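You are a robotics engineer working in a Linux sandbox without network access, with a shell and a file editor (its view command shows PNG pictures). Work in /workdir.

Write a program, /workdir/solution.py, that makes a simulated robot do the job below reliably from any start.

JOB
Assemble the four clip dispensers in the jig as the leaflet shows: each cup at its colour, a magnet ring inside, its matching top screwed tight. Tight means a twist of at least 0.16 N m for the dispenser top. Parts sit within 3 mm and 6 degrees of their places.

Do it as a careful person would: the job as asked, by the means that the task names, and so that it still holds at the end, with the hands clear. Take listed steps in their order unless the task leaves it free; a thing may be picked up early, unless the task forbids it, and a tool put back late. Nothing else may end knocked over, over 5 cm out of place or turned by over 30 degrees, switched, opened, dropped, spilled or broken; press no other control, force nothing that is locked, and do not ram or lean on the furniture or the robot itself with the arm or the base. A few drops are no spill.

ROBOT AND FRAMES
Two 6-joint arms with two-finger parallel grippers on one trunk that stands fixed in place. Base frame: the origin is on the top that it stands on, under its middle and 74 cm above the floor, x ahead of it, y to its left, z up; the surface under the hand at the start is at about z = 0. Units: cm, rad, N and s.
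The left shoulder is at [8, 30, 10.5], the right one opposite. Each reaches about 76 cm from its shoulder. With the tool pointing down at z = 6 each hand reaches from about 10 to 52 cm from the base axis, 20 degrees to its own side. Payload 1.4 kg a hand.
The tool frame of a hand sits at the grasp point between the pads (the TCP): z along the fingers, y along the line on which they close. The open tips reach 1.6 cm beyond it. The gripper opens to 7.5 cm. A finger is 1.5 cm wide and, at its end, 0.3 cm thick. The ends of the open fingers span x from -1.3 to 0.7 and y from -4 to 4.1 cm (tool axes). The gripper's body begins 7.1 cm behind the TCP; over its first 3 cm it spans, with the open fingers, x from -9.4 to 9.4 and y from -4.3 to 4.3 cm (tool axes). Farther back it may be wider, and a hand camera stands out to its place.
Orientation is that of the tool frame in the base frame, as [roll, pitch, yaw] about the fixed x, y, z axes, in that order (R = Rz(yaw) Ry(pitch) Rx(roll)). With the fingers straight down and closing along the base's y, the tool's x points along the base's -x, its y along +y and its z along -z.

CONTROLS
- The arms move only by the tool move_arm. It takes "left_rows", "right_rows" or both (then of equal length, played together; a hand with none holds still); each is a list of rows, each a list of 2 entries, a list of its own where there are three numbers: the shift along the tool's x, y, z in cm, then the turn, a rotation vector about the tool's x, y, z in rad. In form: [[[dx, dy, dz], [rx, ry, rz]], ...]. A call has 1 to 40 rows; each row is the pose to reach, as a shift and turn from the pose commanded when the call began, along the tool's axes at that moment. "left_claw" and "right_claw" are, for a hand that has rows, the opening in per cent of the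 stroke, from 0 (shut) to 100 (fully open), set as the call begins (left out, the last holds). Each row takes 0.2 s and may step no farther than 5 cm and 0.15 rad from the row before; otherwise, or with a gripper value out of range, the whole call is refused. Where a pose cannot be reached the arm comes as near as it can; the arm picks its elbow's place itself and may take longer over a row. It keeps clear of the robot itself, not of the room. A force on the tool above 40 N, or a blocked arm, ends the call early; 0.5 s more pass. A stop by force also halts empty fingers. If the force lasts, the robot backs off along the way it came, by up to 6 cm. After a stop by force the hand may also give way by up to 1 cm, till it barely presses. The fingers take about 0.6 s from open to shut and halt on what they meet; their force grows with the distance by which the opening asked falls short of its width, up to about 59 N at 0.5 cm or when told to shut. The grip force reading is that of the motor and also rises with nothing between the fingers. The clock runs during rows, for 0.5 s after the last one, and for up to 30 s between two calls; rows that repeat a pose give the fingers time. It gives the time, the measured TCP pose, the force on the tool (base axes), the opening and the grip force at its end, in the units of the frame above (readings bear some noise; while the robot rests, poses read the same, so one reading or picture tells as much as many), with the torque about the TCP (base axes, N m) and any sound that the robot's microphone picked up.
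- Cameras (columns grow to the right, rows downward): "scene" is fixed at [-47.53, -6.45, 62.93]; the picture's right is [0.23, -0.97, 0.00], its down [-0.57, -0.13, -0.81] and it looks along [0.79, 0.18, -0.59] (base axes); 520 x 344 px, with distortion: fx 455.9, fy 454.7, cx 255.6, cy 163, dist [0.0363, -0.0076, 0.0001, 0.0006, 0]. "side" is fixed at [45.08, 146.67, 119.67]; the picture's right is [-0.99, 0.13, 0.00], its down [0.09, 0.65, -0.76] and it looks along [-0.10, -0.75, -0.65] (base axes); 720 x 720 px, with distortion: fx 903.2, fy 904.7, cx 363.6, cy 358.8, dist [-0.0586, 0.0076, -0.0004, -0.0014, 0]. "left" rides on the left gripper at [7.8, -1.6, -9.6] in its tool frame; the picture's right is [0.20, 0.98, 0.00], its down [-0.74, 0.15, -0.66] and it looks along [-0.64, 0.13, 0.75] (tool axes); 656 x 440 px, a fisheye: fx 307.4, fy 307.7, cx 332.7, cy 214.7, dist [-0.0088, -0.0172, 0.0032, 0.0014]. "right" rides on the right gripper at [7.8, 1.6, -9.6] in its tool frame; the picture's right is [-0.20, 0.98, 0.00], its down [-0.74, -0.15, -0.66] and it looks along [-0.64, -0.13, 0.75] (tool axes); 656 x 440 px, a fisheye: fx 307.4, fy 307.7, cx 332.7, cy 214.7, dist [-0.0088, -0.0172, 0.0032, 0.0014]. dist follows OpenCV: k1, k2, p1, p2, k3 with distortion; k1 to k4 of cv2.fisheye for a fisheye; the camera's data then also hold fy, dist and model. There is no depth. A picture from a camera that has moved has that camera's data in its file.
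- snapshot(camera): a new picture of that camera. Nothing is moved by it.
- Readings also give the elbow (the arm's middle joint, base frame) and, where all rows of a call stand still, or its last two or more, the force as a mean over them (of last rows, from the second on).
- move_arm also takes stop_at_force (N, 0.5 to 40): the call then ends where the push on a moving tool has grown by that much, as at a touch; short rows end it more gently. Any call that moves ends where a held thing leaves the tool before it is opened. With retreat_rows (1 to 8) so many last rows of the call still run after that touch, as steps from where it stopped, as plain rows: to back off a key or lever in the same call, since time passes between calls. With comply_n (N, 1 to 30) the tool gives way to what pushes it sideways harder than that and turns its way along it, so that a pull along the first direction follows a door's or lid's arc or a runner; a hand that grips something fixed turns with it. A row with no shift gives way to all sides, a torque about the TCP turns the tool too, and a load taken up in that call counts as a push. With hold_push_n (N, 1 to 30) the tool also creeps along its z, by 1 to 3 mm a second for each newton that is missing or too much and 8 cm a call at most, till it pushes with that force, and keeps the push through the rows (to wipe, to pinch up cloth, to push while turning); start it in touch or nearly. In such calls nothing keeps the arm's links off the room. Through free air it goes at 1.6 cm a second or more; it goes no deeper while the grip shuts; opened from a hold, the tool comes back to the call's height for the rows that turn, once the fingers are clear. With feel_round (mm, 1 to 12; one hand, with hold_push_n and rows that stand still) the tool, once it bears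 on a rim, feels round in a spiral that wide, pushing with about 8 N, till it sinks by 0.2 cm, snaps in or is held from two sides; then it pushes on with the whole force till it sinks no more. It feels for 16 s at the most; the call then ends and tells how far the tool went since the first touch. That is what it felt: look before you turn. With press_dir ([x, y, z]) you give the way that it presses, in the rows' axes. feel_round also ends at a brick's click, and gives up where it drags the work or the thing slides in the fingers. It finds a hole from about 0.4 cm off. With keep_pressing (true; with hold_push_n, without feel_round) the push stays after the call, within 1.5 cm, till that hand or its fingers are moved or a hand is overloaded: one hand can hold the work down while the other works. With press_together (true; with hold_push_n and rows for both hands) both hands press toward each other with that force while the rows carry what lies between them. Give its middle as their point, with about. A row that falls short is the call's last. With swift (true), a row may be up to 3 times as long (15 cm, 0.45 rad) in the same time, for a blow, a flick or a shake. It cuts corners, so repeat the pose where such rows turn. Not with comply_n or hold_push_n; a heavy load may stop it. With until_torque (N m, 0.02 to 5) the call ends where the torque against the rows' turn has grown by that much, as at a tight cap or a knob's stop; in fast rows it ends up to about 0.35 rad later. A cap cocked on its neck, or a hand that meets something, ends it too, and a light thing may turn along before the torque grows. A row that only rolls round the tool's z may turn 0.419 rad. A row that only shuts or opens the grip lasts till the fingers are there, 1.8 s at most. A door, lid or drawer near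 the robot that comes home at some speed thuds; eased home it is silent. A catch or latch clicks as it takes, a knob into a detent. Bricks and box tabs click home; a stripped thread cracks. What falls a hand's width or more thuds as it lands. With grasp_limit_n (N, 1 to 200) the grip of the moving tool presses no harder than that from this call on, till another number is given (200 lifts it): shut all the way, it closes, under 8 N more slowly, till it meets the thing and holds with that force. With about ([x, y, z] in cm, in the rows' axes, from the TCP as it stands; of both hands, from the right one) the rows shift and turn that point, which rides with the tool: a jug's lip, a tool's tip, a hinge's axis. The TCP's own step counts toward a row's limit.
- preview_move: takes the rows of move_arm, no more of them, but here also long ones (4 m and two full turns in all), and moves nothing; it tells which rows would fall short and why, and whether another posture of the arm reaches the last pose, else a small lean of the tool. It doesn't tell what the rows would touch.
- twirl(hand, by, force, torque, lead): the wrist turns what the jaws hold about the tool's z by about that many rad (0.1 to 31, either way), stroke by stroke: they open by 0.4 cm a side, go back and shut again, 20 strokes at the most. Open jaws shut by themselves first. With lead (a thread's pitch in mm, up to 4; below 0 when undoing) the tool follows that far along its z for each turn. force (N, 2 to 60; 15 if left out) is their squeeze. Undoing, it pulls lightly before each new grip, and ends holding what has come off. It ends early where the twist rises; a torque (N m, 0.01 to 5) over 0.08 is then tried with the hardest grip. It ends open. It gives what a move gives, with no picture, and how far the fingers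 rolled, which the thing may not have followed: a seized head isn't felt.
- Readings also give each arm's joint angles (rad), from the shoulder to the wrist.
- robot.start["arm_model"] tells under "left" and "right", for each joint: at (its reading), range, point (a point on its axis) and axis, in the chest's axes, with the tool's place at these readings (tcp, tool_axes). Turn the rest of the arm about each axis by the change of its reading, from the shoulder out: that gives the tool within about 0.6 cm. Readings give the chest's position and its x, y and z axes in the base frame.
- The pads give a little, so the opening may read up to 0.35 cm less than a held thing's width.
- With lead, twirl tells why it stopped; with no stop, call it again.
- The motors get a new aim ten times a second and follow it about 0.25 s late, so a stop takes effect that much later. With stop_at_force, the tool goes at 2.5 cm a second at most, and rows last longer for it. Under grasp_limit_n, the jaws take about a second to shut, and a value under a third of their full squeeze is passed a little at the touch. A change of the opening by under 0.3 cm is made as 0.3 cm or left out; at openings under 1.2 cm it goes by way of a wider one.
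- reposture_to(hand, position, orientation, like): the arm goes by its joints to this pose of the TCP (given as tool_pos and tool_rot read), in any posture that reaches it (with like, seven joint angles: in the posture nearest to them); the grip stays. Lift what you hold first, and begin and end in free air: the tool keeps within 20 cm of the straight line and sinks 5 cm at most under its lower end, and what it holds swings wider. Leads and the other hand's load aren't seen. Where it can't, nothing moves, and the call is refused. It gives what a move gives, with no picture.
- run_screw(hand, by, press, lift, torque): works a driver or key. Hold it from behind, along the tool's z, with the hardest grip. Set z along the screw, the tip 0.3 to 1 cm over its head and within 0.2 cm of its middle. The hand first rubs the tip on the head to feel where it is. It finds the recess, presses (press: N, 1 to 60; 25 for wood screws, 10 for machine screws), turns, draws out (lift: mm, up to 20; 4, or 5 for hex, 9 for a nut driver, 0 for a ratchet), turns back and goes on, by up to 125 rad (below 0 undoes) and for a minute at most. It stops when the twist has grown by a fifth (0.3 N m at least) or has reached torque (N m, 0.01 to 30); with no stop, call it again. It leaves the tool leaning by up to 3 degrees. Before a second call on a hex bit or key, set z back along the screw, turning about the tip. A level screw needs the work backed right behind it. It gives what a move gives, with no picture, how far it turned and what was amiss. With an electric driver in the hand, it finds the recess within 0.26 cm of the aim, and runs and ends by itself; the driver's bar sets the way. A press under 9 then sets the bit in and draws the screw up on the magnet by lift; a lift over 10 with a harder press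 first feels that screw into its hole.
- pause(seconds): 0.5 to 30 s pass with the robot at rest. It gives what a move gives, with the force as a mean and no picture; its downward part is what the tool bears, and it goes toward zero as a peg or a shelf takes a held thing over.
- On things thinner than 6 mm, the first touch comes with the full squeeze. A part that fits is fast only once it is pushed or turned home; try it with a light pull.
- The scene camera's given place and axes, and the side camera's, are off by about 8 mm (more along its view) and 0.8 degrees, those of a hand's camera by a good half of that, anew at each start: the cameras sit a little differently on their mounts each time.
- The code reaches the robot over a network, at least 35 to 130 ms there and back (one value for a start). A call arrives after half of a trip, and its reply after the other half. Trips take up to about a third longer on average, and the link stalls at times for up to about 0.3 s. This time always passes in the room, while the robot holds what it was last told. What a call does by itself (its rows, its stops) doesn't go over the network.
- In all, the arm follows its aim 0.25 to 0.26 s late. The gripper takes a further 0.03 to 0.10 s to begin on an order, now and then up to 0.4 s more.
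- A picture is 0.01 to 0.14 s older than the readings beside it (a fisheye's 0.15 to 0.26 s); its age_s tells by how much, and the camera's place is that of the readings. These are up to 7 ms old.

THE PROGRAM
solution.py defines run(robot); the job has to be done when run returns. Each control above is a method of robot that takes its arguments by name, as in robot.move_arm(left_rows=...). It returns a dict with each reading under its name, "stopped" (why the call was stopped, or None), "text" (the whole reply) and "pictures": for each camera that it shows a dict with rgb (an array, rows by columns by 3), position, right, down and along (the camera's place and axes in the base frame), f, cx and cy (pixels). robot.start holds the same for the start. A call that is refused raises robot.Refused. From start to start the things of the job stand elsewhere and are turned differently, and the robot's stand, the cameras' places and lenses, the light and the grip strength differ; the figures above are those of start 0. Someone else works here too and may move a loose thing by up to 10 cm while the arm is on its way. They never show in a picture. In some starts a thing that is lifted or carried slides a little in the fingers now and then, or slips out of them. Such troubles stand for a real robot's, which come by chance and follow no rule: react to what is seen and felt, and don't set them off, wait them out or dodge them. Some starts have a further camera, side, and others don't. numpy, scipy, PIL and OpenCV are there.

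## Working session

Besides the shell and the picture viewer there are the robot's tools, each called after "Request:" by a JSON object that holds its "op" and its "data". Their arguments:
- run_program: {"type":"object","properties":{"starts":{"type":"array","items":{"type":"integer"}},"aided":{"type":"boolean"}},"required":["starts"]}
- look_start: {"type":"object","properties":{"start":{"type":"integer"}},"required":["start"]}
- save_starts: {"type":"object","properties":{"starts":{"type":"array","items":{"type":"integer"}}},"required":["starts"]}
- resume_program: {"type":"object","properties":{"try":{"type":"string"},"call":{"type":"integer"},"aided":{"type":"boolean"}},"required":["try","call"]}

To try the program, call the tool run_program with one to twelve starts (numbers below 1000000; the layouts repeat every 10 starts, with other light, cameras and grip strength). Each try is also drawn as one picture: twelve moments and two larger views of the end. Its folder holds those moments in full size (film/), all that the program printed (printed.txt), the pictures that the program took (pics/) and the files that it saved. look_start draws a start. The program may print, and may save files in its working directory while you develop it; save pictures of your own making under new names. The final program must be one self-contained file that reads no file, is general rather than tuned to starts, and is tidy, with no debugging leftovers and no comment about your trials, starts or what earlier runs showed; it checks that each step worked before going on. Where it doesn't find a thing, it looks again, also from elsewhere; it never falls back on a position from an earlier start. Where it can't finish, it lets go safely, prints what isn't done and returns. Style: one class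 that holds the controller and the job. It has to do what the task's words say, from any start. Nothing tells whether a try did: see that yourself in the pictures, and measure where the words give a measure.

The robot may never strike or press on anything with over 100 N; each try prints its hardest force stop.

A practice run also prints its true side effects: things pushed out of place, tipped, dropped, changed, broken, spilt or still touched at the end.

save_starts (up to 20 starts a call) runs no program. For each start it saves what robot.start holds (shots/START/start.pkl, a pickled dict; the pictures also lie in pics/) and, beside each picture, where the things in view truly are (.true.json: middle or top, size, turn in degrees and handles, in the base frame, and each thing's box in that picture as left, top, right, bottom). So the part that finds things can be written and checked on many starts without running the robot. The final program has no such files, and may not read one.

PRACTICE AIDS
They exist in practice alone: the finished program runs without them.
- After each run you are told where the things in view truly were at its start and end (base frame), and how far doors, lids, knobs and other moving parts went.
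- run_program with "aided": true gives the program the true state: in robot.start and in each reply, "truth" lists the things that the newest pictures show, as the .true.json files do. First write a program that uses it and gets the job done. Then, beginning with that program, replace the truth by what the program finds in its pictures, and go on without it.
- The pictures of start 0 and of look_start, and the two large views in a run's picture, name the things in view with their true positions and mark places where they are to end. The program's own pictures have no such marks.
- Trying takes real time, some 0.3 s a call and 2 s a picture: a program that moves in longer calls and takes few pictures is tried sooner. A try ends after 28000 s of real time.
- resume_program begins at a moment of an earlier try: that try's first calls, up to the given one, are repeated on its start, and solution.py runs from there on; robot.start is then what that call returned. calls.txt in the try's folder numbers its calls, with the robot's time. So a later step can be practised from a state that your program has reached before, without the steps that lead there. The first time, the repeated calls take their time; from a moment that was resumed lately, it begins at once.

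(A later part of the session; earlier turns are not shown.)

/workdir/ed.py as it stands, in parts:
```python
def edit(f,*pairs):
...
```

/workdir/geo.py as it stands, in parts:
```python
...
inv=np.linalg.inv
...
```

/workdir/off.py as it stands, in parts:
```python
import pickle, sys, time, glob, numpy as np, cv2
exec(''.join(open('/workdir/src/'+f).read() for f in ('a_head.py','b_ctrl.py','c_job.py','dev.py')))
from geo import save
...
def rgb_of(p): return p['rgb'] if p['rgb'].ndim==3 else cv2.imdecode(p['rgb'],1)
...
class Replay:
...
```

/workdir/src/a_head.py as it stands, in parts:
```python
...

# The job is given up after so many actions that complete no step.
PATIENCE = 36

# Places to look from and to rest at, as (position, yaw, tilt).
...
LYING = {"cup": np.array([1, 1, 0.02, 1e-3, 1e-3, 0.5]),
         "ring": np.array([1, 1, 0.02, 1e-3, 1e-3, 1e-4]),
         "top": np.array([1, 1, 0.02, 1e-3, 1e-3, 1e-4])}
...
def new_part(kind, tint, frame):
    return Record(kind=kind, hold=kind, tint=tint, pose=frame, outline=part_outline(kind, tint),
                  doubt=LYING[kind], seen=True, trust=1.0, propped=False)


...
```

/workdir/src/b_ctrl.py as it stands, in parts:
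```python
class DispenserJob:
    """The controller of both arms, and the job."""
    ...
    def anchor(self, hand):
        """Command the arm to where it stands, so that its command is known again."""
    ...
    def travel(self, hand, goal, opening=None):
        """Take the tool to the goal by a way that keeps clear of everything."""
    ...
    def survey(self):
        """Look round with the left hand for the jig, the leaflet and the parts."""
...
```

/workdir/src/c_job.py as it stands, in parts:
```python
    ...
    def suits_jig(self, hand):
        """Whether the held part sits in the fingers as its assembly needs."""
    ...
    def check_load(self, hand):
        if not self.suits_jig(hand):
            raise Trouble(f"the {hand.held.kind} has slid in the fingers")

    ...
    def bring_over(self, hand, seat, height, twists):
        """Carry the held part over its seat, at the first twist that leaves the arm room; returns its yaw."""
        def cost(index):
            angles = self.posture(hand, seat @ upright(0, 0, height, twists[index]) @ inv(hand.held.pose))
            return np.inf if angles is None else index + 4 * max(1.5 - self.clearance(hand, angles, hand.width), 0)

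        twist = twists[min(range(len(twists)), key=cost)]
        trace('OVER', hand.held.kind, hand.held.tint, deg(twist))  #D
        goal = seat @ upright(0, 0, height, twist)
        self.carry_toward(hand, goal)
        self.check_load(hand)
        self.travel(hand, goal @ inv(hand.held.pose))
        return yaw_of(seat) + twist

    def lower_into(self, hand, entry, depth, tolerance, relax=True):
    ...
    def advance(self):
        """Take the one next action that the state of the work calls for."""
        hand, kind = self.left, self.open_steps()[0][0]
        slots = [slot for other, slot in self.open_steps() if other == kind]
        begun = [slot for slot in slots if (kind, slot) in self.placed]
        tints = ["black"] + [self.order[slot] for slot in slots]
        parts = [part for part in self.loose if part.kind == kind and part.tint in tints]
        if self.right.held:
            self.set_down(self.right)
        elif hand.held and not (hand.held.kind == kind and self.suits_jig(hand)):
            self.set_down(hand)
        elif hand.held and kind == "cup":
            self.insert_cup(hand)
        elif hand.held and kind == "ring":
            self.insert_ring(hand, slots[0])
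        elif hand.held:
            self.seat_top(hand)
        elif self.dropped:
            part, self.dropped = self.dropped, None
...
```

```bash
cd /workdir && PYTHONPATH=. python3 - <<'E'
from ed import edit
edit('a_head.py', "doubt=LYING[kind], seen=True, trust=1.0, propped=False)", "doubt=LYING[kind], seen=True, trust=1.0, propped=False, tries=0)",
 "# The job is given up after so many actions that complete no step.\nPATIENCE = 36\n",
 "# A part that will not go in is put down and taken anew after so many tries.\nTRIES_PER_HOLD = 3\n# The job is given up after so many actions that complete no step.\nPATIENCE = 36\n")
edit('c_job.py', "        self.check_load(hand)\n        self.travel(hand, goal @ inv(hand.held.pose))\n", "        self.check_load(hand)\n        hand.held.tries += 1\n        self.travel(hand, goal @ inv(hand.held.pose))\n",
 "        elif hand.held and not (hand.held.kind == kind and self.suits_jig(hand)):\n", "        elif hand.held and (hand.held.kind != kind or hand.held.tries >= TRIES_PER_HOLD or not self.suits_jig(hand)):\n")
E
cat > t95.py <<'E'
from off import *
for run in sorted(glob.glob('runs/034_start*')):
    run=run[5:]; rp=Replay(run,0); rp.start={**rp.start,'pictures':{k:{**p,'rgb':rgb_of(p)} for k,p in rp.start['pictures'].items()}}
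    j=DispenserJob(rp); t0=time.process_time()
    for h in (j.left,j.right): j.anchor(h)
    j.survey(); print(run,round(time.process_time()-t0,1),[l[2:] for l in TR if 'mount' in l or ' jig' in l],len(j.loose))
E
python3 t95.py
```

```text
034_start209 4.1 ['mount [ 7.21 -1.16 -8.68]', 'mount [ 7.46 -1.3  -8.91]', ' mount [ 7.46 -1.3  -8.92]', ' jig [37.11  9.53] 46.01 [262, 239, 263, 81] board [46.06  6.9 ] -136.74'] 9
034_start220 4.0 ['mount [ 7.42 -1.56 -8.49]', 'mount [ 7.42 -1.56 -8.49]', ' mount [ 7.42 -1.56 -8.49]', ' jig [37.05 10.09] 45.39 [270, 229, 266, 83] board [50.3  -1.04] -137.13'] 11
034_start221 4.1 ['mount [ 6.69 -1.76 -9.12]', 'mount [ 6.66 -1.76 -9.11]', ' mount [ 6.69 -1.76 -9.09]', ' jig [37.46 10.48] 45.67 [266, 223, 257, 74] board [52.36  4.  ] -138.46'] 11
034_start222 3.8 ['mount [ 7.12 -0.93 -8.94]', 'mount [ 7.45 -1.13 -9.35]', ' mount [ 7.45 -1.13 -9.35]', ' jig [36.56 10.1 ] 44.41 [268, 235, 271, 84] board [44.66  6.62] -129.63'] 9
034_start223 3.9 ['mount [  8.05  -1.26 -10.49]', 'mount [  8.04  -1.25 -10.48]', ' mount [  8.04  -1.25 -10.48]', ' jig [37.27 10.36] 45.35 [267, 235, 266, 85] board [49.52  7.02] -154.59'] 8
034_start224 4.0 ['mount [ 7.92 -1.36 -9.01]', 'mount [ 7.92 -1.36 -9.  ]', ' mount [ 7.92 -1.36 -9.  ]', ' jig [37.04 10.31] 44.82 [273, 219, 267, 83] board [57.    9.89] -139.53'] 11
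034_start226 3.7 ['mount [ 7.88 -1.67 -9.39]', 'mount [ 7.88 -1.67 -9.39]', ' mount [ 7.88 -1.67 -9.39]', ' jig [37.13 10.36] 44.95 [271, 227, 268, 84] board [56.32 11.56] -149.72'] 10
034_start227 3.9 ['mount [ 7.9  -1.68 -9.96]', 'mount [ 7.89 -1.67 -9.95]', ' mount [ 7.89 -1.67 -9.96]', ' jig [36.97 10.38] 44.90 [267, 250, 272, 87] board [49.35  2.58] -141.29'] 10
034_start228 3.8 ['mount [ 8.04 -1.39 -9.97]', 'mount [ 8.06 -1.38 -9.93]', ' mount [ 8.06 -1.38 -9.93]', ' jig [36.88  9.64] 45.31 [265, 255, 270, 85] board [48.52  1.9 ] -123.69'] 10
034_start229 3.9 ['mount [ 6.91 -1.4  -8.68]', 'mount [ 7.07 -1.51 -8.9 ]', ' mount [ 7.07 -1.51 -8.91]', ' jig [37.14  9.55] 45.96 [263, 233, 259, 78] board [46.08  6.91] -136.79'] 9
034_start239 3.8 ['mount [ 6.67 -1.62 -8.17]', 'mount [ 6.91 -1.83 -8.51]', ' mount [ 6.91 -1.83 -8.52]', ' jig [37.17  9.53] 46.16 [267, 234, 258, 74] board [45.74  6.53] -134.76'] 9
034_start249 3.8 ['mount [ 8.   -1.54 -9.38]', 'mount [ 8.   -1.53 -9.37]', ' mount [ 8.   -1.53 -9.37]', ' jig [37.08  9.54] 45.92 [264, 250, 266, 83] board [46.02  6.5 ] -135.00'] 9
```

```bash
cd /workdir && ./mk full
```

```text
(no output)
```

Request:
{"op": "run_program", "data": {"starts": [209,229,239,259,269,230,232,238,233,235,237,231], "aided": true}}

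```text
start 209: the program ran to its end; ended at 978 s after 498 calls; force stops 0; side effects: none; picture: runs/035_start209/film.png
truly, at the start (base frame, cm): dispenser cup middle [42.6, 40.8, 2.9], turned 178.0 degrees; magnet ring middle [41.4, 24.5, 0.5], turned -24.0 degrees; dispenser cup middle [56.3, 24.0, 2.9], turned -120.0 degrees; magnet ring middle [24.5, 21.6, 0.5], turned -34.0 degrees; dispenser cup middle [62.8, 36.4, 2.9], turned -150.0 degrees; magnet ring middle [24.0, 13.7, 0.5], turned -68.0 degrees; dispenser cup middle [49.2, 32.0, 2.9], turned -144.0 degrees; magnet ring middle [19.4, 6.6, 0.5], turned -66.0 degrees; dispenser top middle [17.8, -22.4, 1.0], turned -25.0 degrees; dispenser top middle [13.9, 15.5, 1.0], turned -38.0 degrees; dispenser top middle [22.0, -8.5, 1.0], turned -52.0 degrees; dispenser top middle [10.6, -6.3, 1.0], turned -47.0 degrees; leaflet middle [52.7, -0.5, 13.3], turned -136.0 degrees; postal box lid flap middle [55.8, 58.6, 0.2], turned to 0.0 degrees (shut 90.0, open 0.0); postal box left lid wing middle [69.4, 56.9, 0.2], turned to 0.0 degrees (shut 90.0, open 0.0); postal box lid middle [61.9, 64.7, 0.2], turned to 0.0 degrees (shut 90.0, open 0.0)
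truly, at the end (base frame, cm): dispenser cup middle [46.3, 19.4, 3.8], turned 134.0 degrees; magnet ring middle [27.2, 0.3, 6.8], turned -29.0 degrees; dispenser cup middle [39.9, 13.1, 3.8], turned -136.0 degrees; magnet ring middle [40.0, 13.0, 6.8], turned -53.0 degrees; dispenser cup middle [33.6, 6.7, 3.8], turned 134.0 degrees; magnet ring middle [46.3, 19.4, 6.8], turned -73.0 degrees; dispenser cup middle [27.2, 0.4, 3.8], turned 134.0 degrees; magnet ring middle [33.5, 6.7, 6.8], turned -52.0 degrees; dispenser top middle [46.3, 19.4, 6.7], turned 22.0 degrees; dispenser top middle [39.9, 13.1, 6.7], turned -115.0 degrees; dispenser top middle [33.6, 6.7, 6.7], turned -66.0 degrees; dispenser top middle [27.2, 0.4, 6.7], turned -66.0 degrees; green lead middle [-17.1, -33.6, 0.2]; postal box lid flap middle [55.8, 58.6, 0.2], turned to 0.0 degrees (shut 90.0, open 0.0); leaflet middle [52.7, -0.5, 13.3], turned -136.0 degrees
truly, parts that move: postal box lid flap turns from 90 (shut) to 0 (open) degrees: 0 at the start, 0 to 0 on the way, 0 at the end; postal box left lid wing turns from 90 (shut) to 0 (open) degrees: 0 at the start, 0 to 0 on the way, 0 at the end; postal box lid turns from 90 (shut) to 0 (open) degrees: 0 at the start, 0 to 0 on the way, 0 at the end; postal box right lid wing turns from 90 (shut) to 0 (open) degrees: 0 at the start, 0 to 0 on the way, 0 at the end; postal box left back ear turns from 90 (shut) to 0 (open) degrees: 0 at the start, 0 to 0 on the way, 0 at the end
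All four dispensers are assembled.

start 229: the program ran to its end; ended at 961 s after 499 calls; force stops 0; side effects: none; picture: runs/035_start229/film.png
truly, at the start (base frame, cm): dispenser cup middle [42.6, 40.8, 2.9], turned 178.0 degrees; magnet ring middle [41.4, 24.5, 0.5], turned -24.0 degrees; dispenser cup middle [56.3, 24.0, 2.9], turned -120.0 degrees; magnet ring middle [24.5, 21.6, 0.5], turned -34.0 degrees; dispenser cup middle [62.8, 36.4, 2.9], turned -150.0 degrees; magnet ring middle [24.0, 13.7, 0.5], turned -68.0 degrees; dispenser cup middle [49.2, 32.0, 2.9], turned -144.0 degrees; magnet ring middle [19.4, 6.6, 0.5], turned -66.0 degrees; dispenser top middle [17.8, -22.4, 1.0], turned -25.0 degrees; dispenser top middle [13.9, 15.5, 1.0], turned -38.0 degrees; dispenser top middle [22.0, -8.5, 1.0], turned -52.0 degrees; dispenser top middle [10.6, -6.3, 1.0], turned -47.0 degrees; leaflet middle [52.7, -0.5, 13.3], turned -136.0 degrees; postal box lid flap middle [55.8, 58.6, 0.2], turned to 0.0 degrees (shut 90.0, open 0.0); postal box left lid wing middle [69.4, 56.9, 0.2], turned to 0.0 degrees (shut 90.0, open 0.0); postal box lid middle [61.9, 64.7, 0.2], turned to 0.0 degrees (shut 90.0, open 0.0)
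truly, at the end (base frame, cm): dispenser cup middle [46.3, 19.4, 3.8], turned 134.0 degrees; magnet ring middle [27.2, 0.4, 6.8], turned -31.0 degrees; dispenser cup middle [40.0, 13.1, 3.8], turned -136.0 degrees; magnet ring middle [39.9, 13.1, 6.8], turned -55.0 degrees; dispenser cup middle [33.6, 6.7, 3.8], turned 134.0 degrees; magnet ring middle [46.3, 19.5, 6.8], turned -75.0 degrees; dispenser cup middle [27.2, 0.3, 3.8], turned 134.0 degrees; magnet ring middle [33.6, 6.8, 6.8], turned -53.0 degrees; dispenser top middle [46.3, 19.4, 6.7], turned 25.0 degrees; dispenser top middle [40.0, 13.1, 6.7], turned -115.0 degrees; dispenser top middle [33.6, 6.7, 6.7], turned -65.0 degrees; dispenser top middle [27.2, 0.3, 6.7], turned -73.0 degrees; green lead middle [-17.1, -33.6, 0.2]; postal box lid flap middle [55.8, 58.6, 0.2], turned to 0.0 degrees (shut 90.0, open 0.0); leaflet middle [52.7, -0.5, 13.3], turned -136.0 degrees
truly, parts that move: postal box lid flap turns from 90 (shut) to 0 (open) degrees: 0 at the start, 0 to 0 on the way, 0 at the end; postal box left lid wing turns from 90 (shut) to 0 (open) degrees: 0 at the start, 0 to 0 on the way, 0 at the end; postal box lid turns from 90 (shut) to 0 (open) degrees: 0 at the start, 0 to 0 on the way, 0 at the end; postal box right lid wing turns from 90 (shut) to 0 (open) degrees: 0 at the start, 0 to 0 on the way, 0 at the end; postal box left back ear turns from 90 (shut) to 0 (open) degrees: 0 at the start, 0 to 0 on the way, 0 at the end
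All four dispensers are assembled.

start 239: the program ran to its end; ended at 969 s after 487 calls; force stops 0; side effects: none; picture: runs/035_start239/film.png
truly, at the start (base frame, cm): dispenser cup middle [42.6, 40.8, 2.9], turned 178.0 degrees; magnet ring middle [41.4, 24.5, 0.5], turned -24.0 degrees; dispenser cup middle [56.3, 24.0, 2.9], turned -120.0 degrees; magnet ring middle [24.5, 21.6, 0.5], turned -34.0 degrees; dispenser cup middle [62.8, 36.4, 2.9], turned -150.0 degrees; magnet ring middle [24.0, 13.7, 0.5], turned -68.0 degrees; dispenser cup middle [49.2, 32.0, 2.9], turned -144.0 degrees; magnet ring middle [19.4, 6.6, 0.5], turned -66.0 degrees; dispenser top middle [17.8, -22.4, 1.0], turned -25.0 degrees; dispenser top middle [13.9, 15.5, 1.0], turned -38.0 degrees; dispenser top middle [22.0, -8.5, 1.0], turned -52.0 degrees; dispenser top middle [10.6, -6.3, 1.0], turned -47.0 degrees; leaflet middle [52.7, -0.5, 13.3], turned -136.0 degrees; postal box lid flap middle [55.8, 58.6, 0.2], turned to 0.0 degrees (shut 90.0, open 0.0); postal box left lid wing middle [69.4, 56.9, 0.2], turned to 0.0 degrees (shut 90.0, open 0.0); postal box lid middle [61.9, 64.7, 0.2], turned to 0.0 degrees (shut 90.0, open 0.0)
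truly, at the end (base frame, cm): dispenser cup middle [46.3, 19.4, 3.8], turned 135.0 degrees; magnet ring middle [27.2, 0.4, 6.8], turned -30.0 degrees; dispenser cup middle [40.0, 13.1, 3.8], turned -136.0 degrees; magnet ring middle [40.0, 13.0, 6.8], turned -53.0 degrees; dispenser cup middle [33.6, 6.7, 3.8], turned 134.0 degrees; magnet ring middle [46.4, 19.4, 6.8], turned -72.0 degrees; dispenser cup middle [27.2, 0.3, 3.8], turned 134.0 degrees; magnet ring middle [33.6, 6.7, 6.8], turned -50.0 degrees; dispenser top middle [46.3, 19.4, 6.7], turned 24.0 degrees; dispenser top middle [40.0, 13.1, 6.7], turned -115.0 degrees; dispenser top middle [33.6, 6.7, 6.7], turned -66.0 degrees; dispenser top middle [27.2, 0.3, 6.7], turned -74.0 degrees; green lead middle [-17.1, -33.6, 0.2]; postal box lid flap middle [55.8, 58.6, 0.2], turned to 0.0 degrees (shut 90.0, open 0.0); leaflet middle [52.7, -0.5, 13.3], turned -136.0 degrees
truly, parts that move: postal box lid flap turns from 90 (shut) to 0 (open) degrees: 0 at the start, 0 to 0 on the way, 0 at the end; postal box left lid wing turns from 90 (shut) to 0 (open) degrees: 0 at the start, 0 to 0 on the way, 0 at the end; postal box lid turns from 90 (shut) to 0 (open) degrees: 0 at the start, 0 to 0 on the way, 0 at the end; postal box right lid wing turns from 90 (shut) to 0 (open) degrees: 0 at the start, 0 to 0 on the way, 0 at the end; postal box left back ear turns from 90 (shut) to 0 (open) degrees: 0 at the start, 0 to 0 on the way, 0 at the end
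All four dispensers are assembled.

start 259: the program ran to its end; ended at 951 s after 488 calls; force stops 0; side effects: none; picture: runs/035_start259/film.png
truly, at the start (base frame, cm): dispenser cup middle [42.6, 40.8, 2.9], turned 178.0 degrees; magnet ring middle [41.4, 24.5, 0.5], turned -24.0 degrees; dispenser cup middle [56.3, 24.0, 2.9], turned -120.0 degrees; magnet ring middle [24.5, 21.6, 0.5], turned -34.0 degrees; dispenser cup middle [62.8, 36.4, 2.9], turned -150.0 degrees; magnet ring middle [24.0, 13.7, 0.5], turned -68.0 degrees; dispenser cup middle [49.2, 32.0, 2.9], turned -144.0 degrees; magnet ring middle [19.4, 6.6, 0.5], turned -66.0 degrees; dispenser top middle [17.8, -22.4, 1.0], turned -25.0 degrees; dispenser top middle [13.9, 15.5, 1.0], turned -38.0 degrees; dispenser top middle [22.0, -8.5, 1.0], turned -52.0 degrees; dispenser top middle [10.6, -6.3, 1.0], turned -47.0 degrees; leaflet middle [52.7, -0.5, 13.3], turned -136.0 degrees; postal box lid flap middle [55.8, 58.6, 0.2], turned to 0.0 degrees (shut 90.0, open 0.0); postal box left lid wing middle [69.4, 56.9, 0.2], turned to 0.0 degrees (shut 90.0, open 0.0); postal box lid middle [61.9, 64.7, 0.2], turned to 0.0 degrees (shut 90.0, open 0.0)
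truly, at the end (base frame, cm): dispenser cup middle [46.3, 19.4, 3.8], turned 134.0 degrees; magnet ring middle [27.3, 0.3, 6.8], turned -31.0 degrees; dispenser cup middle [40.0, 13.0, 3.8], turned -135.0 degrees; magnet ring middle [40.0, 13.1, 6.8], turned -54.0 degrees; dispenser cup middle [33.6, 6.8, 3.8], turned 135.0 degrees; magnet ring middle [46.3, 19.5, 6.8], turned -76.0 degrees; dispenser cup middle [27.2, 0.3, 3.8], turned 134.0 degrees; magnet ring middle [33.6, 6.8, 6.8], turned -51.0 degrees; dispenser top middle [46.3, 19.4, 6.7], turned 24.0 degrees; dispenser top middle [40.0, 13.0, 6.7], turned -114.0 degrees; dispenser top middle [33.6, 6.8, 6.7], turned -64.0 degrees; dispenser top middle [27.2, 0.3, 6.7], turned -74.0 degrees; green lead middle [-17.1, -33.6, 0.2]; postal box lid flap middle [55.8, 58.6, 0.2], turned to 0.0 degrees (shut 90.0, open 0.0); leaflet middle [52.7, -0.5, 13.3], turned -136.0 degrees
truly, parts that move: postal box lid flap turns from 90 (shut) to 0 (open) degrees: 0 at the start, 0 to 0 on the way, 0 at the end; postal box left lid wing turns from 90 (shut) to 0 (open) degrees: 0 at the start, 0 to 0 on the way, 0 at the end; postal box lid turns from 90 (shut) to 0 (open) degrees: 0 at the start, 0 to 0 on the way, 0 at the end; postal box right lid wing turns from 90 (shut) to 0 (open) degrees: 0 at the start, 0 to 0 on the way, 0 at the end; postal box left back ear turns from 90 (shut) to 0 (open) degrees: 0 at the start, 0 to 0 on the way, 0 at the end
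All four dispensers are assembled.

start 269: the program ran to its end; ended at 983 s after 503 calls; force stops 0; side effects: none; picture: runs/035_start269/film.png
truly, at the start (base frame, cm): dispenser cup middle [42.6, 40.8, 2.9], turned 178.0 degrees; magnet ring middle [41.4, 24.5, 0.5], turned -24.0 degrees; dispenser cup middle [56.3, 24.0, 2.9], turned -120.0 degrees; magnet ring middle [24.5, 21.6, 0.5], turned -34.0 degrees; dispenser cup middle [62.8, 36.4, 2.9], turned -150.0 degrees; magnet ring middle [24.0, 13.7, 0.5], turned -68.0 degrees; dispenser cup middle [49.2, 32.0, 2.9], turned -144.0 degrees; magnet ring middle [19.4, 6.6, 0.5], turned -66.0 degrees; dispenser top middle [17.8, -22.4, 1.0], turned -25.0 degrees; dispenser top middle [13.9, 15.5, 1.0], turned -38.0 degrees; dispenser top middle [22.0, -8.5, 1.0], turned -52.0 degrees; dispenser top middle [10.6, -6.3, 1.0], turned -47.0 degrees; leaflet middle [52.7, -0.5, 13.3], turned -136.0 degrees; postal box lid flap middle [55.8, 58.6, 0.2], turned to 0.0 degrees (shut 90.0, open 0.0); postal box left lid wing middle [69.4, 56.9, 0.2], turned to 0.0 degrees (shut 90.0, open 0.0); postal box lid middle [61.9, 64.7, 0.2], turned to 0.0 degrees (shut 90.0, open 0.0)
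truly, at the end (base frame, cm): dispenser cup middle [46.3, 19.4, 3.8], turned 134.0 degrees; magnet ring middle [27.2, 0.4, 6.8], turned -32.0 degrees; dispenser cup middle [40.0, 13.1, 3.8], turned -136.0 degrees; magnet ring middle [33.6, 6.7, 6.8], turned -32.0 degrees; dispenser cup middle [33.6, 6.7, 3.8], turned 134.0 degrees; magnet ring middle [39.9, 13.0, 6.8], turned -70.0 degrees; dispenser cup middle [27.2, 0.3, 3.8], turned 134.0 degrees; magnet ring middle [46.3, 19.5, 6.8], turned -54.0 degrees; dispenser top middle [46.3, 19.4, 6.7], turned 23.0 degrees; dispenser top middle [40.0, 13.1, 6.7], turned -116.0 degrees; dispenser top middle [33.6, 6.7, 6.7], turned -65.0 degrees; dispenser top middle [27.2, 0.3, 6.7], turned -75.0 degrees; green lead middle [-17.1, -33.6, 0.2]; postal box lid flap middle [55.8, 58.6, 0.2], turned to 0.0 degrees (shut 90.0, open 0.0); leaflet middle [52.7, -0.5, 13.3], turned -136.0 degrees
truly, parts that move: postal box lid flap turns from 90 (shut) to 0 (open) degrees: 0 at the start, 0 to 0 on the way, 0 at the end; postal box left lid wing turns from 90 (shut) to 0 (open) degrees: 0 at the start, 0 to 0 on the way, 0 at the end; postal box lid turns from 90 (shut) to 0 (open) degrees: 0 at the start, 0 to 0 on the way, 0 at the end; postal box right lid wing turns from 90 (shut) to 0 (open) degrees: 0 at the start, 0 to 0 on the way, 0 at the end; postal box left back ear turns from 90 (shut) to 0 (open) degrees: 0 at the start, 0 to 0 on the way, 0 at the end
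All four dispensers are assembled.

start 230: the program ran to its end; ended at 1038 s after 489 calls; force stops 0; side effects: none; picture: runs/035_start230/film.png
truly, at the start (base frame, cm): dispenser cup middle [54.8, 43.9, 2.9], turned -146.0 degrees; magnet ring middle [33.9, 27.8, 0.5], turned -45.0 degrees; dispenser cup middle [57.8, 16.5, 2.9], turned -124.0 degrees; magnet ring middle [36.9, 21.8, 0.5], turned -67.0 degrees; dispenser cup middle [54.1, 28.0, 2.9], turned -101.0 degrees; magnet ring middle [32.5, 17.2, 0.5], turned -36.0 degrees; dispenser cup middle [51.4, 37.3, 2.9], turned -143.0 degrees; magnet ring middle [26.3, 11.0, 0.5], turned -23.0 degrees; dispenser top middle [9.4, -17.6, 1.0], turned -80.0 degrees; dispenser top middle [15.2, 11.4, 1.0], turned -75.0 degrees; dispenser top middle [13.4, -2.5, 1.0], turned -46.0 degrees; dispenser top middle [19.4, -7.2, 1.0], turned -23.0 degrees; leaflet middle [56.6, -8.8, 13.3], turned -136.0 degrees; postal box lid flap middle [55.8, 58.6, 0.2], turned to 0.0 degrees (shut 90.0, open 0.0); postal box left lid wing middle [69.4, 56.9, 0.2], turned to 0.0 degrees (shut 90.0, open 0.0); postal box lid middle [61.9, 64.7, 0.2], turned to 0.0 degrees (shut 90.0, open 0.0)
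truly, at the end (base frame, cm): dispenser cup middle [46.3, 19.4, 3.8], turned 134.0 degrees; magnet ring middle [46.3, 19.5, 6.8], turned -86.0 degrees; dispenser cup middle [39.9, 13.1, 3.8], turned 134.0 degrees; magnet ring middle [33.5, 6.7, 6.8], turned -95.0 degrees; dispenser cup middle [33.6, 6.7, 3.8], turned -136.0 degrees; magnet ring middle [27.2, 0.4, 6.8], turned -57.0 degrees; dispenser cup middle [27.2, 0.3, 3.8], turned 134.0 degrees; magnet ring middle [39.9, 13.0, 6.8], turned -27.0 degrees; dispenser top middle [46.3, 19.4, 6.7], turned -101.0 degrees; dispenser top middle [39.9, 13.1, 6.7], turned -122.0 degrees; dispenser top middle [33.6, 6.7, 6.7], turned -80.0 degrees; dispenser top middle [27.2, 0.3, 6.7], turned -64.0 degrees; green lead middle [-17.1, -33.6, 0.2]; postal box lid flap middle [55.8, 58.6, 0.2], turned to 0.0 degrees (shut 90.0, open 0.0)
truly, parts that move: postal box lid flap turns from 90 (shut) to 0 (open) degrees: 0 at the start, 0 to 0 on the way, 0 at the end; postal box left lid wing turns from 90 (shut) to 0 (open) degrees: 0 at the start, 0 to 0 on the way, 0 at the end; postal box lid turns from 90 (shut) to 0 (open) degrees: 0 at the start, 0 to 0 on the way, 0 at the end; postal box right lid wing turns from 90 (shut) to 0 (open) degrees: 0 at the start, 0 to 0 on the way, 0 at the end
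All four dispensers are assembled.

start 232: the program ran to its end; ended at 1035 s after 529 calls; force stops 0; side effects: none; picture: runs/035_start232/film.png
truly, at the start (base frame, cm): dispenser cup middle [54.5, 43.5, 2.9], turned -119.0 degrees; magnet ring middle [41.6, 29.3, 0.5], turned -16.0 degrees; dispenser cup middle [54.3, 27.9, 2.9], turned -153.0 degrees; magnet ring middle [33.7, 20.4, 0.5], turned -46.0 degrees; dispenser cup middle [64.4, 27.0, 2.9], turned -149.0 degrees; magnet ring middle [26.2, 16.5, 0.5], turned -32.0 degrees; dispenser cup middle [34.4, 32.7, 2.9], turned -138.0 degrees; magnet ring middle [18.9, 6.9, 0.5], turned -69.0 degrees; dispenser top middle [24.9, -21.7, 1.0], turned -33.0 degrees; dispenser top middle [9.9, 8.8, 1.0], turned -72.0 degrees; dispenser top middle [18.3, -14.1, 1.0], turned -64.0 degrees; dispenser top middle [14.6, -2.7, 1.0], turned -42.0 degrees; leaflet middle [52.7, -0.2, 13.3], turned -128.0 degrees; postal box lid flap middle [55.8, 58.6, 0.2], turned to 0.0 degrees (shut 90.0, open 0.0); postal box left lid wing middle [69.4, 56.9, 0.2], turned to 0.0 degrees (shut 90.0, open 0.0); postal box lid middle [61.9, 64.7, 0.2], turned to 0.0 degrees (shut 90.0, open 0.0)
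truly, at the end (base frame, cm): dispenser cup middle [46.3, 19.4, 3.8], turned 133.0 degrees; magnet ring middle [33.6, 6.8, 6.8], turned -65.0 degrees; dispenser cup middle [40.0, 13.1, 3.8], turned 133.0 degrees; magnet ring middle [39.9, 13.0, 6.8], turned -76.0 degrees; dispenser cup middle [33.6, 6.7, 3.8], turned -136.0 degrees; magnet ring middle [46.4, 19.5, 6.8], turned -51.0 degrees; dispenser cup middle [27.2, 0.3, 3.8], turned 134.0 degrees; magnet ring middle [27.2, 0.3, 6.8], turned -57.0 degrees; dispenser top middle [46.3, 19.4, 6.7], turned -41.0 degrees; dispenser top middle [40.0, 13.1, 6.7], turned -104.0 degrees; dispenser top middle [33.6, 6.7, 6.7], turned -46.0 degrees; dispenser top middle [27.2, 0.3, 6.7], turned -77.0 degrees; green lead middle [-17.1, -33.6, 0.2]; postal box lid flap middle [55.8, 58.6, 0.2], turned to 0.0 degrees (shut 90.0, open 0.0); leaflet middle [52.7, -0.2, 13.3], turned -128.0 degrees
truly, parts that move: postal box lid flap turns from 90 (shut) to 0 (open) degrees: 0 at the start, 0 to 0 on the way, 0 at the end; postal box left lid wing turns from 90 (shut) to 0 (open) degrees: 0 at the start, 0 to 0 on the way, 0 at the end; postal box lid turns from 90 (shut) to 0 (open) degrees: 0 at the start, 0 to 0 on the way, 0 at the end; postal box right lid wing turns from 90 (shut) to 0 (open) degrees: 0 at the start, 0 to 0 on the way, 0 at the end; postal box left back ear turns from 90 (shut) to 0 (open) degrees: 0 at the start, 0 to 0 on the way, 0 at the end
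All four dispensers are assembled.

start 238: the program ran to its end; ended at 982 s after 506 calls; force stops 0; side effects: none; picture: runs/035_start238/film.png
truly, at the start (base frame, cm): dispenser cup middle [47.6, 46.6, 2.9], turned -141.0 degrees; magnet ring middle [43.5, 28.1, 0.5], turned -46.0 degrees; dispenser cup middle [56.9, 27.4, 2.9], turned -166.0 degrees; magnet ring middle [30.9, 16.5, 0.5], turned -40.0 degrees; dispenser cup middle [65.1, 36.9, 2.9], turned -159.0 degrees; magnet ring middle [25.9, 12.8, 0.5], turned -56.0 degrees; dispenser cup middle [41.4, 34.9, 2.9], turned -106.0 degrees; magnet ring middle [17.9, 14.1, 0.5], turned -14.0 degrees; dispenser top middle [10.1, -17.7, 1.0], turned -55.0 degrees; dispenser top middle [7.5, 9.6, 1.0], turned -40.0 degrees; dispenser top middle [16.7, 0.8, 1.0], turned -25.0 degrees; dispenser top middle [7.8, -6.8, 1.0], turned -42.0 degrees; postal box lid flap middle [55.8, 58.6, 0.2], turned to 0.0 degrees (shut 90.0, open 0.0); leaflet middle [56.1, -3.6, 13.3], turned -122.0 degrees; postal box left lid wing middle [69.4, 56.9, 0.2], turned to 0.0 degrees (shut 90.0, open 0.0); postal box lid middle [61.9, 64.7, 0.2], turned to 0.0 degrees (shut 90.0, open 0.0)
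truly, at the end (base frame, cm): dispenser cup middle [46.3, 19.4, 3.8], turned 134.0 degrees; magnet ring middle [27.3, 0.3, 6.8], turned -61.0 degrees; dispenser cup middle [39.9, 13.1, 3.8], turned 134.0 degrees; magnet ring middle [33.6, 6.7, 6.8], turned -57.0 degrees; dispenser cup middle [33.6, 6.7, 3.8], turned 134.0 degrees; magnet ring middle [39.9, 13.1, 6.8], turned -62.0 degrees; dispenser cup middle [27.2, 0.3, 3.8], turned -136.0 degrees; magnet ring middle [46.3, 19.5, 6.8], turned -8.0 degrees; dispenser top middle [46.3, 19.4, 6.7], turned -166.0 degrees; dispenser top middle [39.9, 13.1, 6.7], turned -110.0 degrees; dispenser top middle [33.6, 6.7, 6.7], turned -80.0 degrees; dispenser top middle [27.2, 0.3, 6.7], turned -155.0 degrees; green lead middle [-17.1, -33.6, 0.2]; postal box lid flap middle [55.8, 58.6, 0.2], turned to 0.0 degrees (shut 90.0, open 0.0)
truly, parts that move: postal box lid flap turns from 90 (shut) to 0 (open) degrees: 0 at the start, 0 to 0 on the way, 0 at the end; postal box left lid wing turns from 90 (shut) to 0 (open) degrees: 0 at the start, 0 to 0 on the way, 0 at the end; postal box lid turns from 90 (shut) to 0 (open) degrees: 0 at the start, 0 to 0 on the way, 0 at the end; postal box right lid wing turns from 90 (shut) to 0 (open) degrees: 0 at the start, 0 to 0 on the way, 0 at the end; postal box left back ear turns from 90 (shut) to 0 (open) degrees: 0 at the start, 0 to 0 on the way, 0 at the end
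All four dispensers are assembled.

start 233: the program ran to its end; ended at 1053 s after 528 calls; force stops 0; side effects: none; picture: runs/035_start233/film.png
truly, at the start (base frame, cm): dispenser cup middle [57.1, 43.9, 2.9], turned -147.0 degrees; magnet ring middle [23.4, 24.2, 0.5], turned -9.0 degrees; dispenser cup middle [55.1, 29.5, 2.9], turned -155.0 degrees; magnet ring middle [32.1, 20.1, 0.5], turned -46.0 degrees; dispenser cup middle [70.8, 22.8, 2.9], turned -121.0 degrees; magnet ring middle [35.5, 24.3, 0.5], turned -55.0 degrees; dispenser cup middle [37.9, 40.1, 2.9], turned -98.0 degrees; magnet ring middle [17.9, 2.3, 0.5], turned -52.0 degrees; dispenser top middle [26.5, -18.8, 1.0], turned -8.0 degrees; dispenser top middle [6.6, 9.3, 1.0], turned -64.0 degrees; dispenser top middle [17.0, -12.4, 1.0], turned -70.0 degrees; dispenser top middle [9.7, -17.1, 1.0], turned -54.0 degrees; leaflet middle [53.7, -2.9, 13.3], turned -154.0 degrees; postal box lid flap middle [55.8, 58.6, 0.2], turned to 0.0 degrees (shut 90.0, open 0.0); postal box left lid wing middle [69.4, 56.9, 0.2], turned to 0.0 degrees (shut 90.0, open 0.0); postal box lid middle [61.9, 64.7, 0.2], turned to 0.0 degrees (shut 90.0, open 0.0)
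truly, at the end (base frame, cm): dispenser cup middle [46.3, 19.4, 3.8], turned 134.0 degrees; magnet ring middle [39.9, 13.1, 6.8], turned -51.0 degrees; dispenser cup middle [39.9, 13.1, 3.8], turned 134.0 degrees; magnet ring middle [27.2, 0.4, 6.8], turned -73.0 degrees; dispenser cup middle [33.6, 6.7, 3.8], turned -136.0 degrees; magnet ring middle [33.6, 6.7, 6.8], turned -107.0 degrees; dispenser cup middle [27.2, 0.3, 3.8], turned -136.0 degrees; dispenser top middle [46.3, 19.4, 6.7], turned -53.0 degrees; dispenser top middle [39.9, 13.1, 6.7], turned -132.0 degrees; dispenser top middle [33.6, 6.7, 6.7], turned -104.0 degrees; dispenser top middle [27.2, 0.3, 6.7], turned -50.0 degrees; green lead middle [-17.1, -33.6, 0.2]; postal box lid flap middle [55.8, 58.6, 0.2], turned to 0.0 degrees (shut 90.0, open 0.0)
truly, parts that move: postal box lid flap turns from 90 (shut) to 0 (open) degrees: 0 at the start, 0 to 0 on the way, 0 at the end; postal box left lid wing turns from 90 (shut) to 0 (open) degrees: 0 at the start, 0 to 0 on the way, 0 at the end; postal box lid turns from 90 (shut) to 0 (open) degrees: 0 at the start, 0 to 0 on the way, 0 at the end; postal box right lid wing turns from 90 (shut) to 0 (open) degrees: 0 at the start, 0 to 0 on the way, 0 at the end
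All four dispensers are assembled.

start 235: the program ran to its end; ended at 1010 s after 489 calls; force stops 0; side effects: none; picture: runs/035_start235/film.png
truly, at the start (base frame, cm): dispenser cup middle [56.4, 41.5, 2.9], turned -175.0 degrees; magnet ring middle [42.7, 30.2, 0.5], turned -19.0 degrees; dispenser cup middle [61.6, 25.2, 2.9], turned -133.0 degrees; magnet ring middle [28.8, 20.3, 0.5], turned -70.0 degrees; dispenser cup middle [53.2, 26.8, 2.9], turned -155.0 degrees; magnet ring middle [34.9, 24.5, 0.5], turned -66.0 degrees; dispenser cup middle [49.2, 33.2, 2.9], turned -133.0 degrees; magnet ring middle [26.5, 11.0, 0.5], turned -16.0 degrees; dispenser top middle [27.7, -18.3, 1.0], turned -40.0 degrees; dispenser top middle [12.4, 8.4, 1.0], turned -56.0 degrees; dispenser top middle [22.1, -7.6, 1.0], turned -20.0 degrees; dispenser top middle [10.4, -6.3, 1.0], turned -58.0 degrees; leaflet middle [53.1, -3.4, 13.3], turned -131.0 degrees; postal box lid flap middle [55.8, 58.6, 0.2], turned to 0.0 degrees (shut 90.0, open 0.0); postal box left lid wing middle [69.4, 56.9, 0.2], turned to 0.0 degrees (shut 90.0, open 0.0); postal box lid middle [61.9, 64.7, 0.2], turned to 0.0 degrees (shut 90.0, open 0.0)
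truly, at the end (base frame, cm): dispenser cup middle [46.3, 19.4, 3.8], turned 134.0 degrees; magnet ring middle [46.4, 19.4, 6.8], turned -65.0 degrees; dispenser cup middle [39.9, 13.1, 3.8], turned -136.0 degrees; magnet ring middle [33.6, 6.7, 6.8], turned -92.0 degrees; dispenser cup middle [33.6, 6.7, 3.8], turned 134.0 degrees; magnet ring middle [39.9, 13.1, 6.8], turned -106.0 degrees; dispenser cup middle [27.2, 0.3, 3.8], turned 134.0 degrees; magnet ring middle [27.3, 0.3, 6.8], turned -21.0 degrees; dispenser top middle [46.3, 19.4, 6.7], turned -88.0 degrees; dispenser top middle [39.9, 13.1, 6.7], turned -95.0 degrees; dispenser top middle [33.6, 6.7, 6.7], turned -14.0 degrees; dispenser top middle [27.2, 0.3, 6.7], turned -86.0 degrees; green lead middle [-17.1, -33.6, 0.2]; postal box lid flap middle [55.8, 58.6, 0.2], turned to 0.0 degrees (shut 90.0, open 0.0)
truly, parts that move: postal box lid flap turns from 90 (shut) to 0 (open) degrees: 0 at the start, 0 to 0 on the way, 0 at the end; postal box left lid wing turns from 90 (shut) to 0 (open) degrees: 0 at the start, 0 to 0 on the way, 0 at the end; postal box lid turns from 90 (shut) to 0 (open) degrees: 0 at the start, 0 to 0 on the way, 0 at the end; postal box right lid wing turns from 90 (shut) to 0 (open) degrees: 0 at the start, 0 to 0 on the way, 0 at the end; postal box left back ear turns from 90 (shut) to 0 (open) degrees: 0 at the start, 0 to 0 on the way, 0 at the end
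All four dispensers are assembled.

start 237: the program ran to its end; ended at 1109 s after 558 calls; force stops 0; side effects: none; picture: runs/035_start237/film.png
truly, at the start (base frame, cm): dispenser cup middle [41.1, 41.1, 2.9], turned 179.0 degrees; magnet ring middle [34.4, 26.5, 0.5], turned -51.0 degrees; dispenser cup middle [54.1, 27.1, 2.9], turned -164.0 degrees; magnet ring middle [34.9, 19.6, 0.5], turned -54.0 degrees; dispenser cup middle [65.4, 34.3, 2.9], turned -99.0 degrees; magnet ring middle [26.9, 15.3, 0.5], turned -23.0 degrees; dispenser cup middle [45.5, 32.7, 2.9], turned -166.0 degrees; magnet ring middle [17.7, 19.3, 0.5], turned -64.0 degrees; dispenser top middle [15.8, -17.8, 1.0], turned -21.0 degrees; dispenser top middle [13.3, 2.8, 1.0], turned -16.0 degrees; dispenser top middle [30.2, -8.8, 1.0], turned -62.0 degrees; dispenser top middle [9.1, -10.3, 1.0], turned -41.0 degrees; leaflet middle [55.9, -5.7, 13.3], turned -140.0 degrees; postal box lid flap middle [55.8, 58.6, 0.2], turned to 0.0 degrees (shut 90.0, open 0.0); postal box left lid wing middle [69.4, 56.9, 0.2], turned to 0.0 degrees (shut 90.0, open 0.0); postal box lid middle [61.9, 64.7, 0.2], turned to 0.0 degrees (shut 90.0, open 0.0)
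truly, at the end (base frame, cm): dispenser cup middle [46.3, 19.4, 3.8], turned 135.0 degrees; magnet ring middle [40.0, 13.0, 6.8], turned -93.0 degrees; dispenser cup middle [39.9, 13.1, 3.8], turned 134.0 degrees; magnet ring middle [33.6, 6.7, 6.8], turned -82.0 degrees; dispenser cup middle [33.6, 6.7, 3.8], turned -136.0 degrees; magnet ring middle [46.3, 19.4, 6.8], turned -33.0 degrees; dispenser cup middle [27.2, 0.4, 3.8], turned 134.0 degrees; magnet ring middle [27.2, 0.4, 6.8], turned -113.0 degrees; dispenser top middle [46.3, 19.4, 6.7], turned -13.0 degrees; dispenser top middle [39.9, 13.1, 6.7], turned -52.0 degrees; dispenser top middle [33.6, 6.7, 6.7], turned -129.0 degrees; dispenser top middle [27.2, 0.4, 6.7], turned -51.0 degrees; green lead middle [-17.1, -33.6, 0.2]; postal box lid flap middle [55.8, 58.6, 0.2], turned to 0.0 degrees (shut 90.0, open 0.0)
truly, parts that move: postal box lid flap turns from 90 (shut) to 0 (open) degrees: 0 at the start, 0 to 0 on the way, 0 at the end; postal box left lid wing turns from 90 (shut) to 0 (open) degrees: 0 at the start, 0 to 0 on the way, 0 at the end; postal box lid turns from 90 (shut) to 0 (open) degrees: 0 at the start, 0 to 0 on the way, 0 at the end; postal box right lid wing turns from 90 (shut) to 0 (open) degrees: 0 at the start, 0 to 0 on the way, 0 at the end; postal box left back ear turns from 90 (shut) to 0 (open) degrees: 0 at the start, 0 to 0 on the way, 0 at the end
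All four dispensers are assembled.

start 231: the program ran to its end; ended at 974 s after 490 calls; force stops 0; side effects: none; picture: runs/035_start231/film.png
truly, at the start (base frame, cm): dispenser cup middle [45.2, 40.4, 2.9], turned -113.0 degrees; magnet ring middle [25.8, 29.9, 0.5], turned -57.0 degrees; dispenser cup middle [54.6, 15.8, 2.9], turned -147.0 degrees; magnet ring middle [31.5, 21.4, 0.5], turned -76.0 degrees; dispenser cup middle [64.3, 37.3, 2.9], turned -154.0 degrees; magnet ring middle [28.5, 16.1, 0.5], turned -60.0 degrees; dispenser cup middle [51.7, 28.4, 2.9], turned -124.0 degrees; magnet ring middle [19.4, 3.0, 0.5], turned -23.0 degrees; dispenser top middle [25.3, -17.3, 1.0], turned -12.0 degrees; dispenser top middle [12.4, 0.4, 1.0], turned -32.0 degrees; dispenser top middle [18.8, -5.9, 1.0], turned -69.0 degrees; dispenser top middle [8.1, -9.8, 1.0], turned -39.0 degrees; postal box lid flap middle [55.8, 58.6, 0.2], turned to 0.0 degrees (shut 90.0, open 0.0); leaflet middle [58.0, -4.2, 13.3], turned -139.0 degrees; postal box left lid wing middle [69.4, 56.9, 0.2], turned to 0.0 degrees (shut 90.0, open 0.0); postal box lid middle [61.9, 64.7, 0.2], turned to 0.0 degrees (shut 90.0, open 0.0)
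truly, at the end (base frame, cm): dispenser cup middle [46.3, 19.4, 3.8], turned -137.0 degrees; magnet ring middle [27.2, 0.4, 6.8], turned -118.0 degrees; dispenser cup middle [39.9, 13.1, 3.8], turned 134.0 degrees; magnet ring middle [46.4, 19.5, 6.8], turned -107.0 degrees; dispenser cup middle [33.6, 6.7, 3.8], turned 134.0 degrees; magnet ring middle [40.0, 13.1, 6.8], turned -72.0 degrees; dispenser cup middle [27.2, 0.3, 3.8], turned -136.0 degrees; magnet ring middle [33.6, 6.7, 6.8], turned -22.0 degrees; dispenser top middle [46.3, 19.4, 6.7], turned -21.0 degrees; dispenser top middle [39.9, 13.1, 6.7], turned -65.0 degrees; dispenser top middle [33.6, 6.7, 6.7], turned -94.0 degrees; dispenser top middle [27.2, 0.3, 6.7], turned -48.0 degrees; green lead middle [-17.1, -33.6, 0.2]; postal box lid flap middle [55.8, 58.6, 0.2], turned to 0.0 degrees (shut 90.0, open 0.0)
truly, parts that move: postal box lid flap turns from 90 (shut) to 0 (open) degrees: 0 at the start, 0 to 0 on the way, 0 at the end; postal box left lid wing turns from 90 (shut) to 0 (open) degrees: 0 at the start, 0 to 0 on the way, 0 at the end; postal box lid turns from 90 (shut) to 0 (open) degrees: 0 at the start, 0 to 0 on the way, 0 at the end; postal box right lid wing turns from 90 (shut) to 0 (open) degrees: 0 at the start, 0 to 0 on the way, 0 at the end; postal box left back ear turns from 90 (shut) to 0 (open) degrees: 0 at the start, 0 to 0 on the way, 0 at the end
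All four dispensers are assembled.
```

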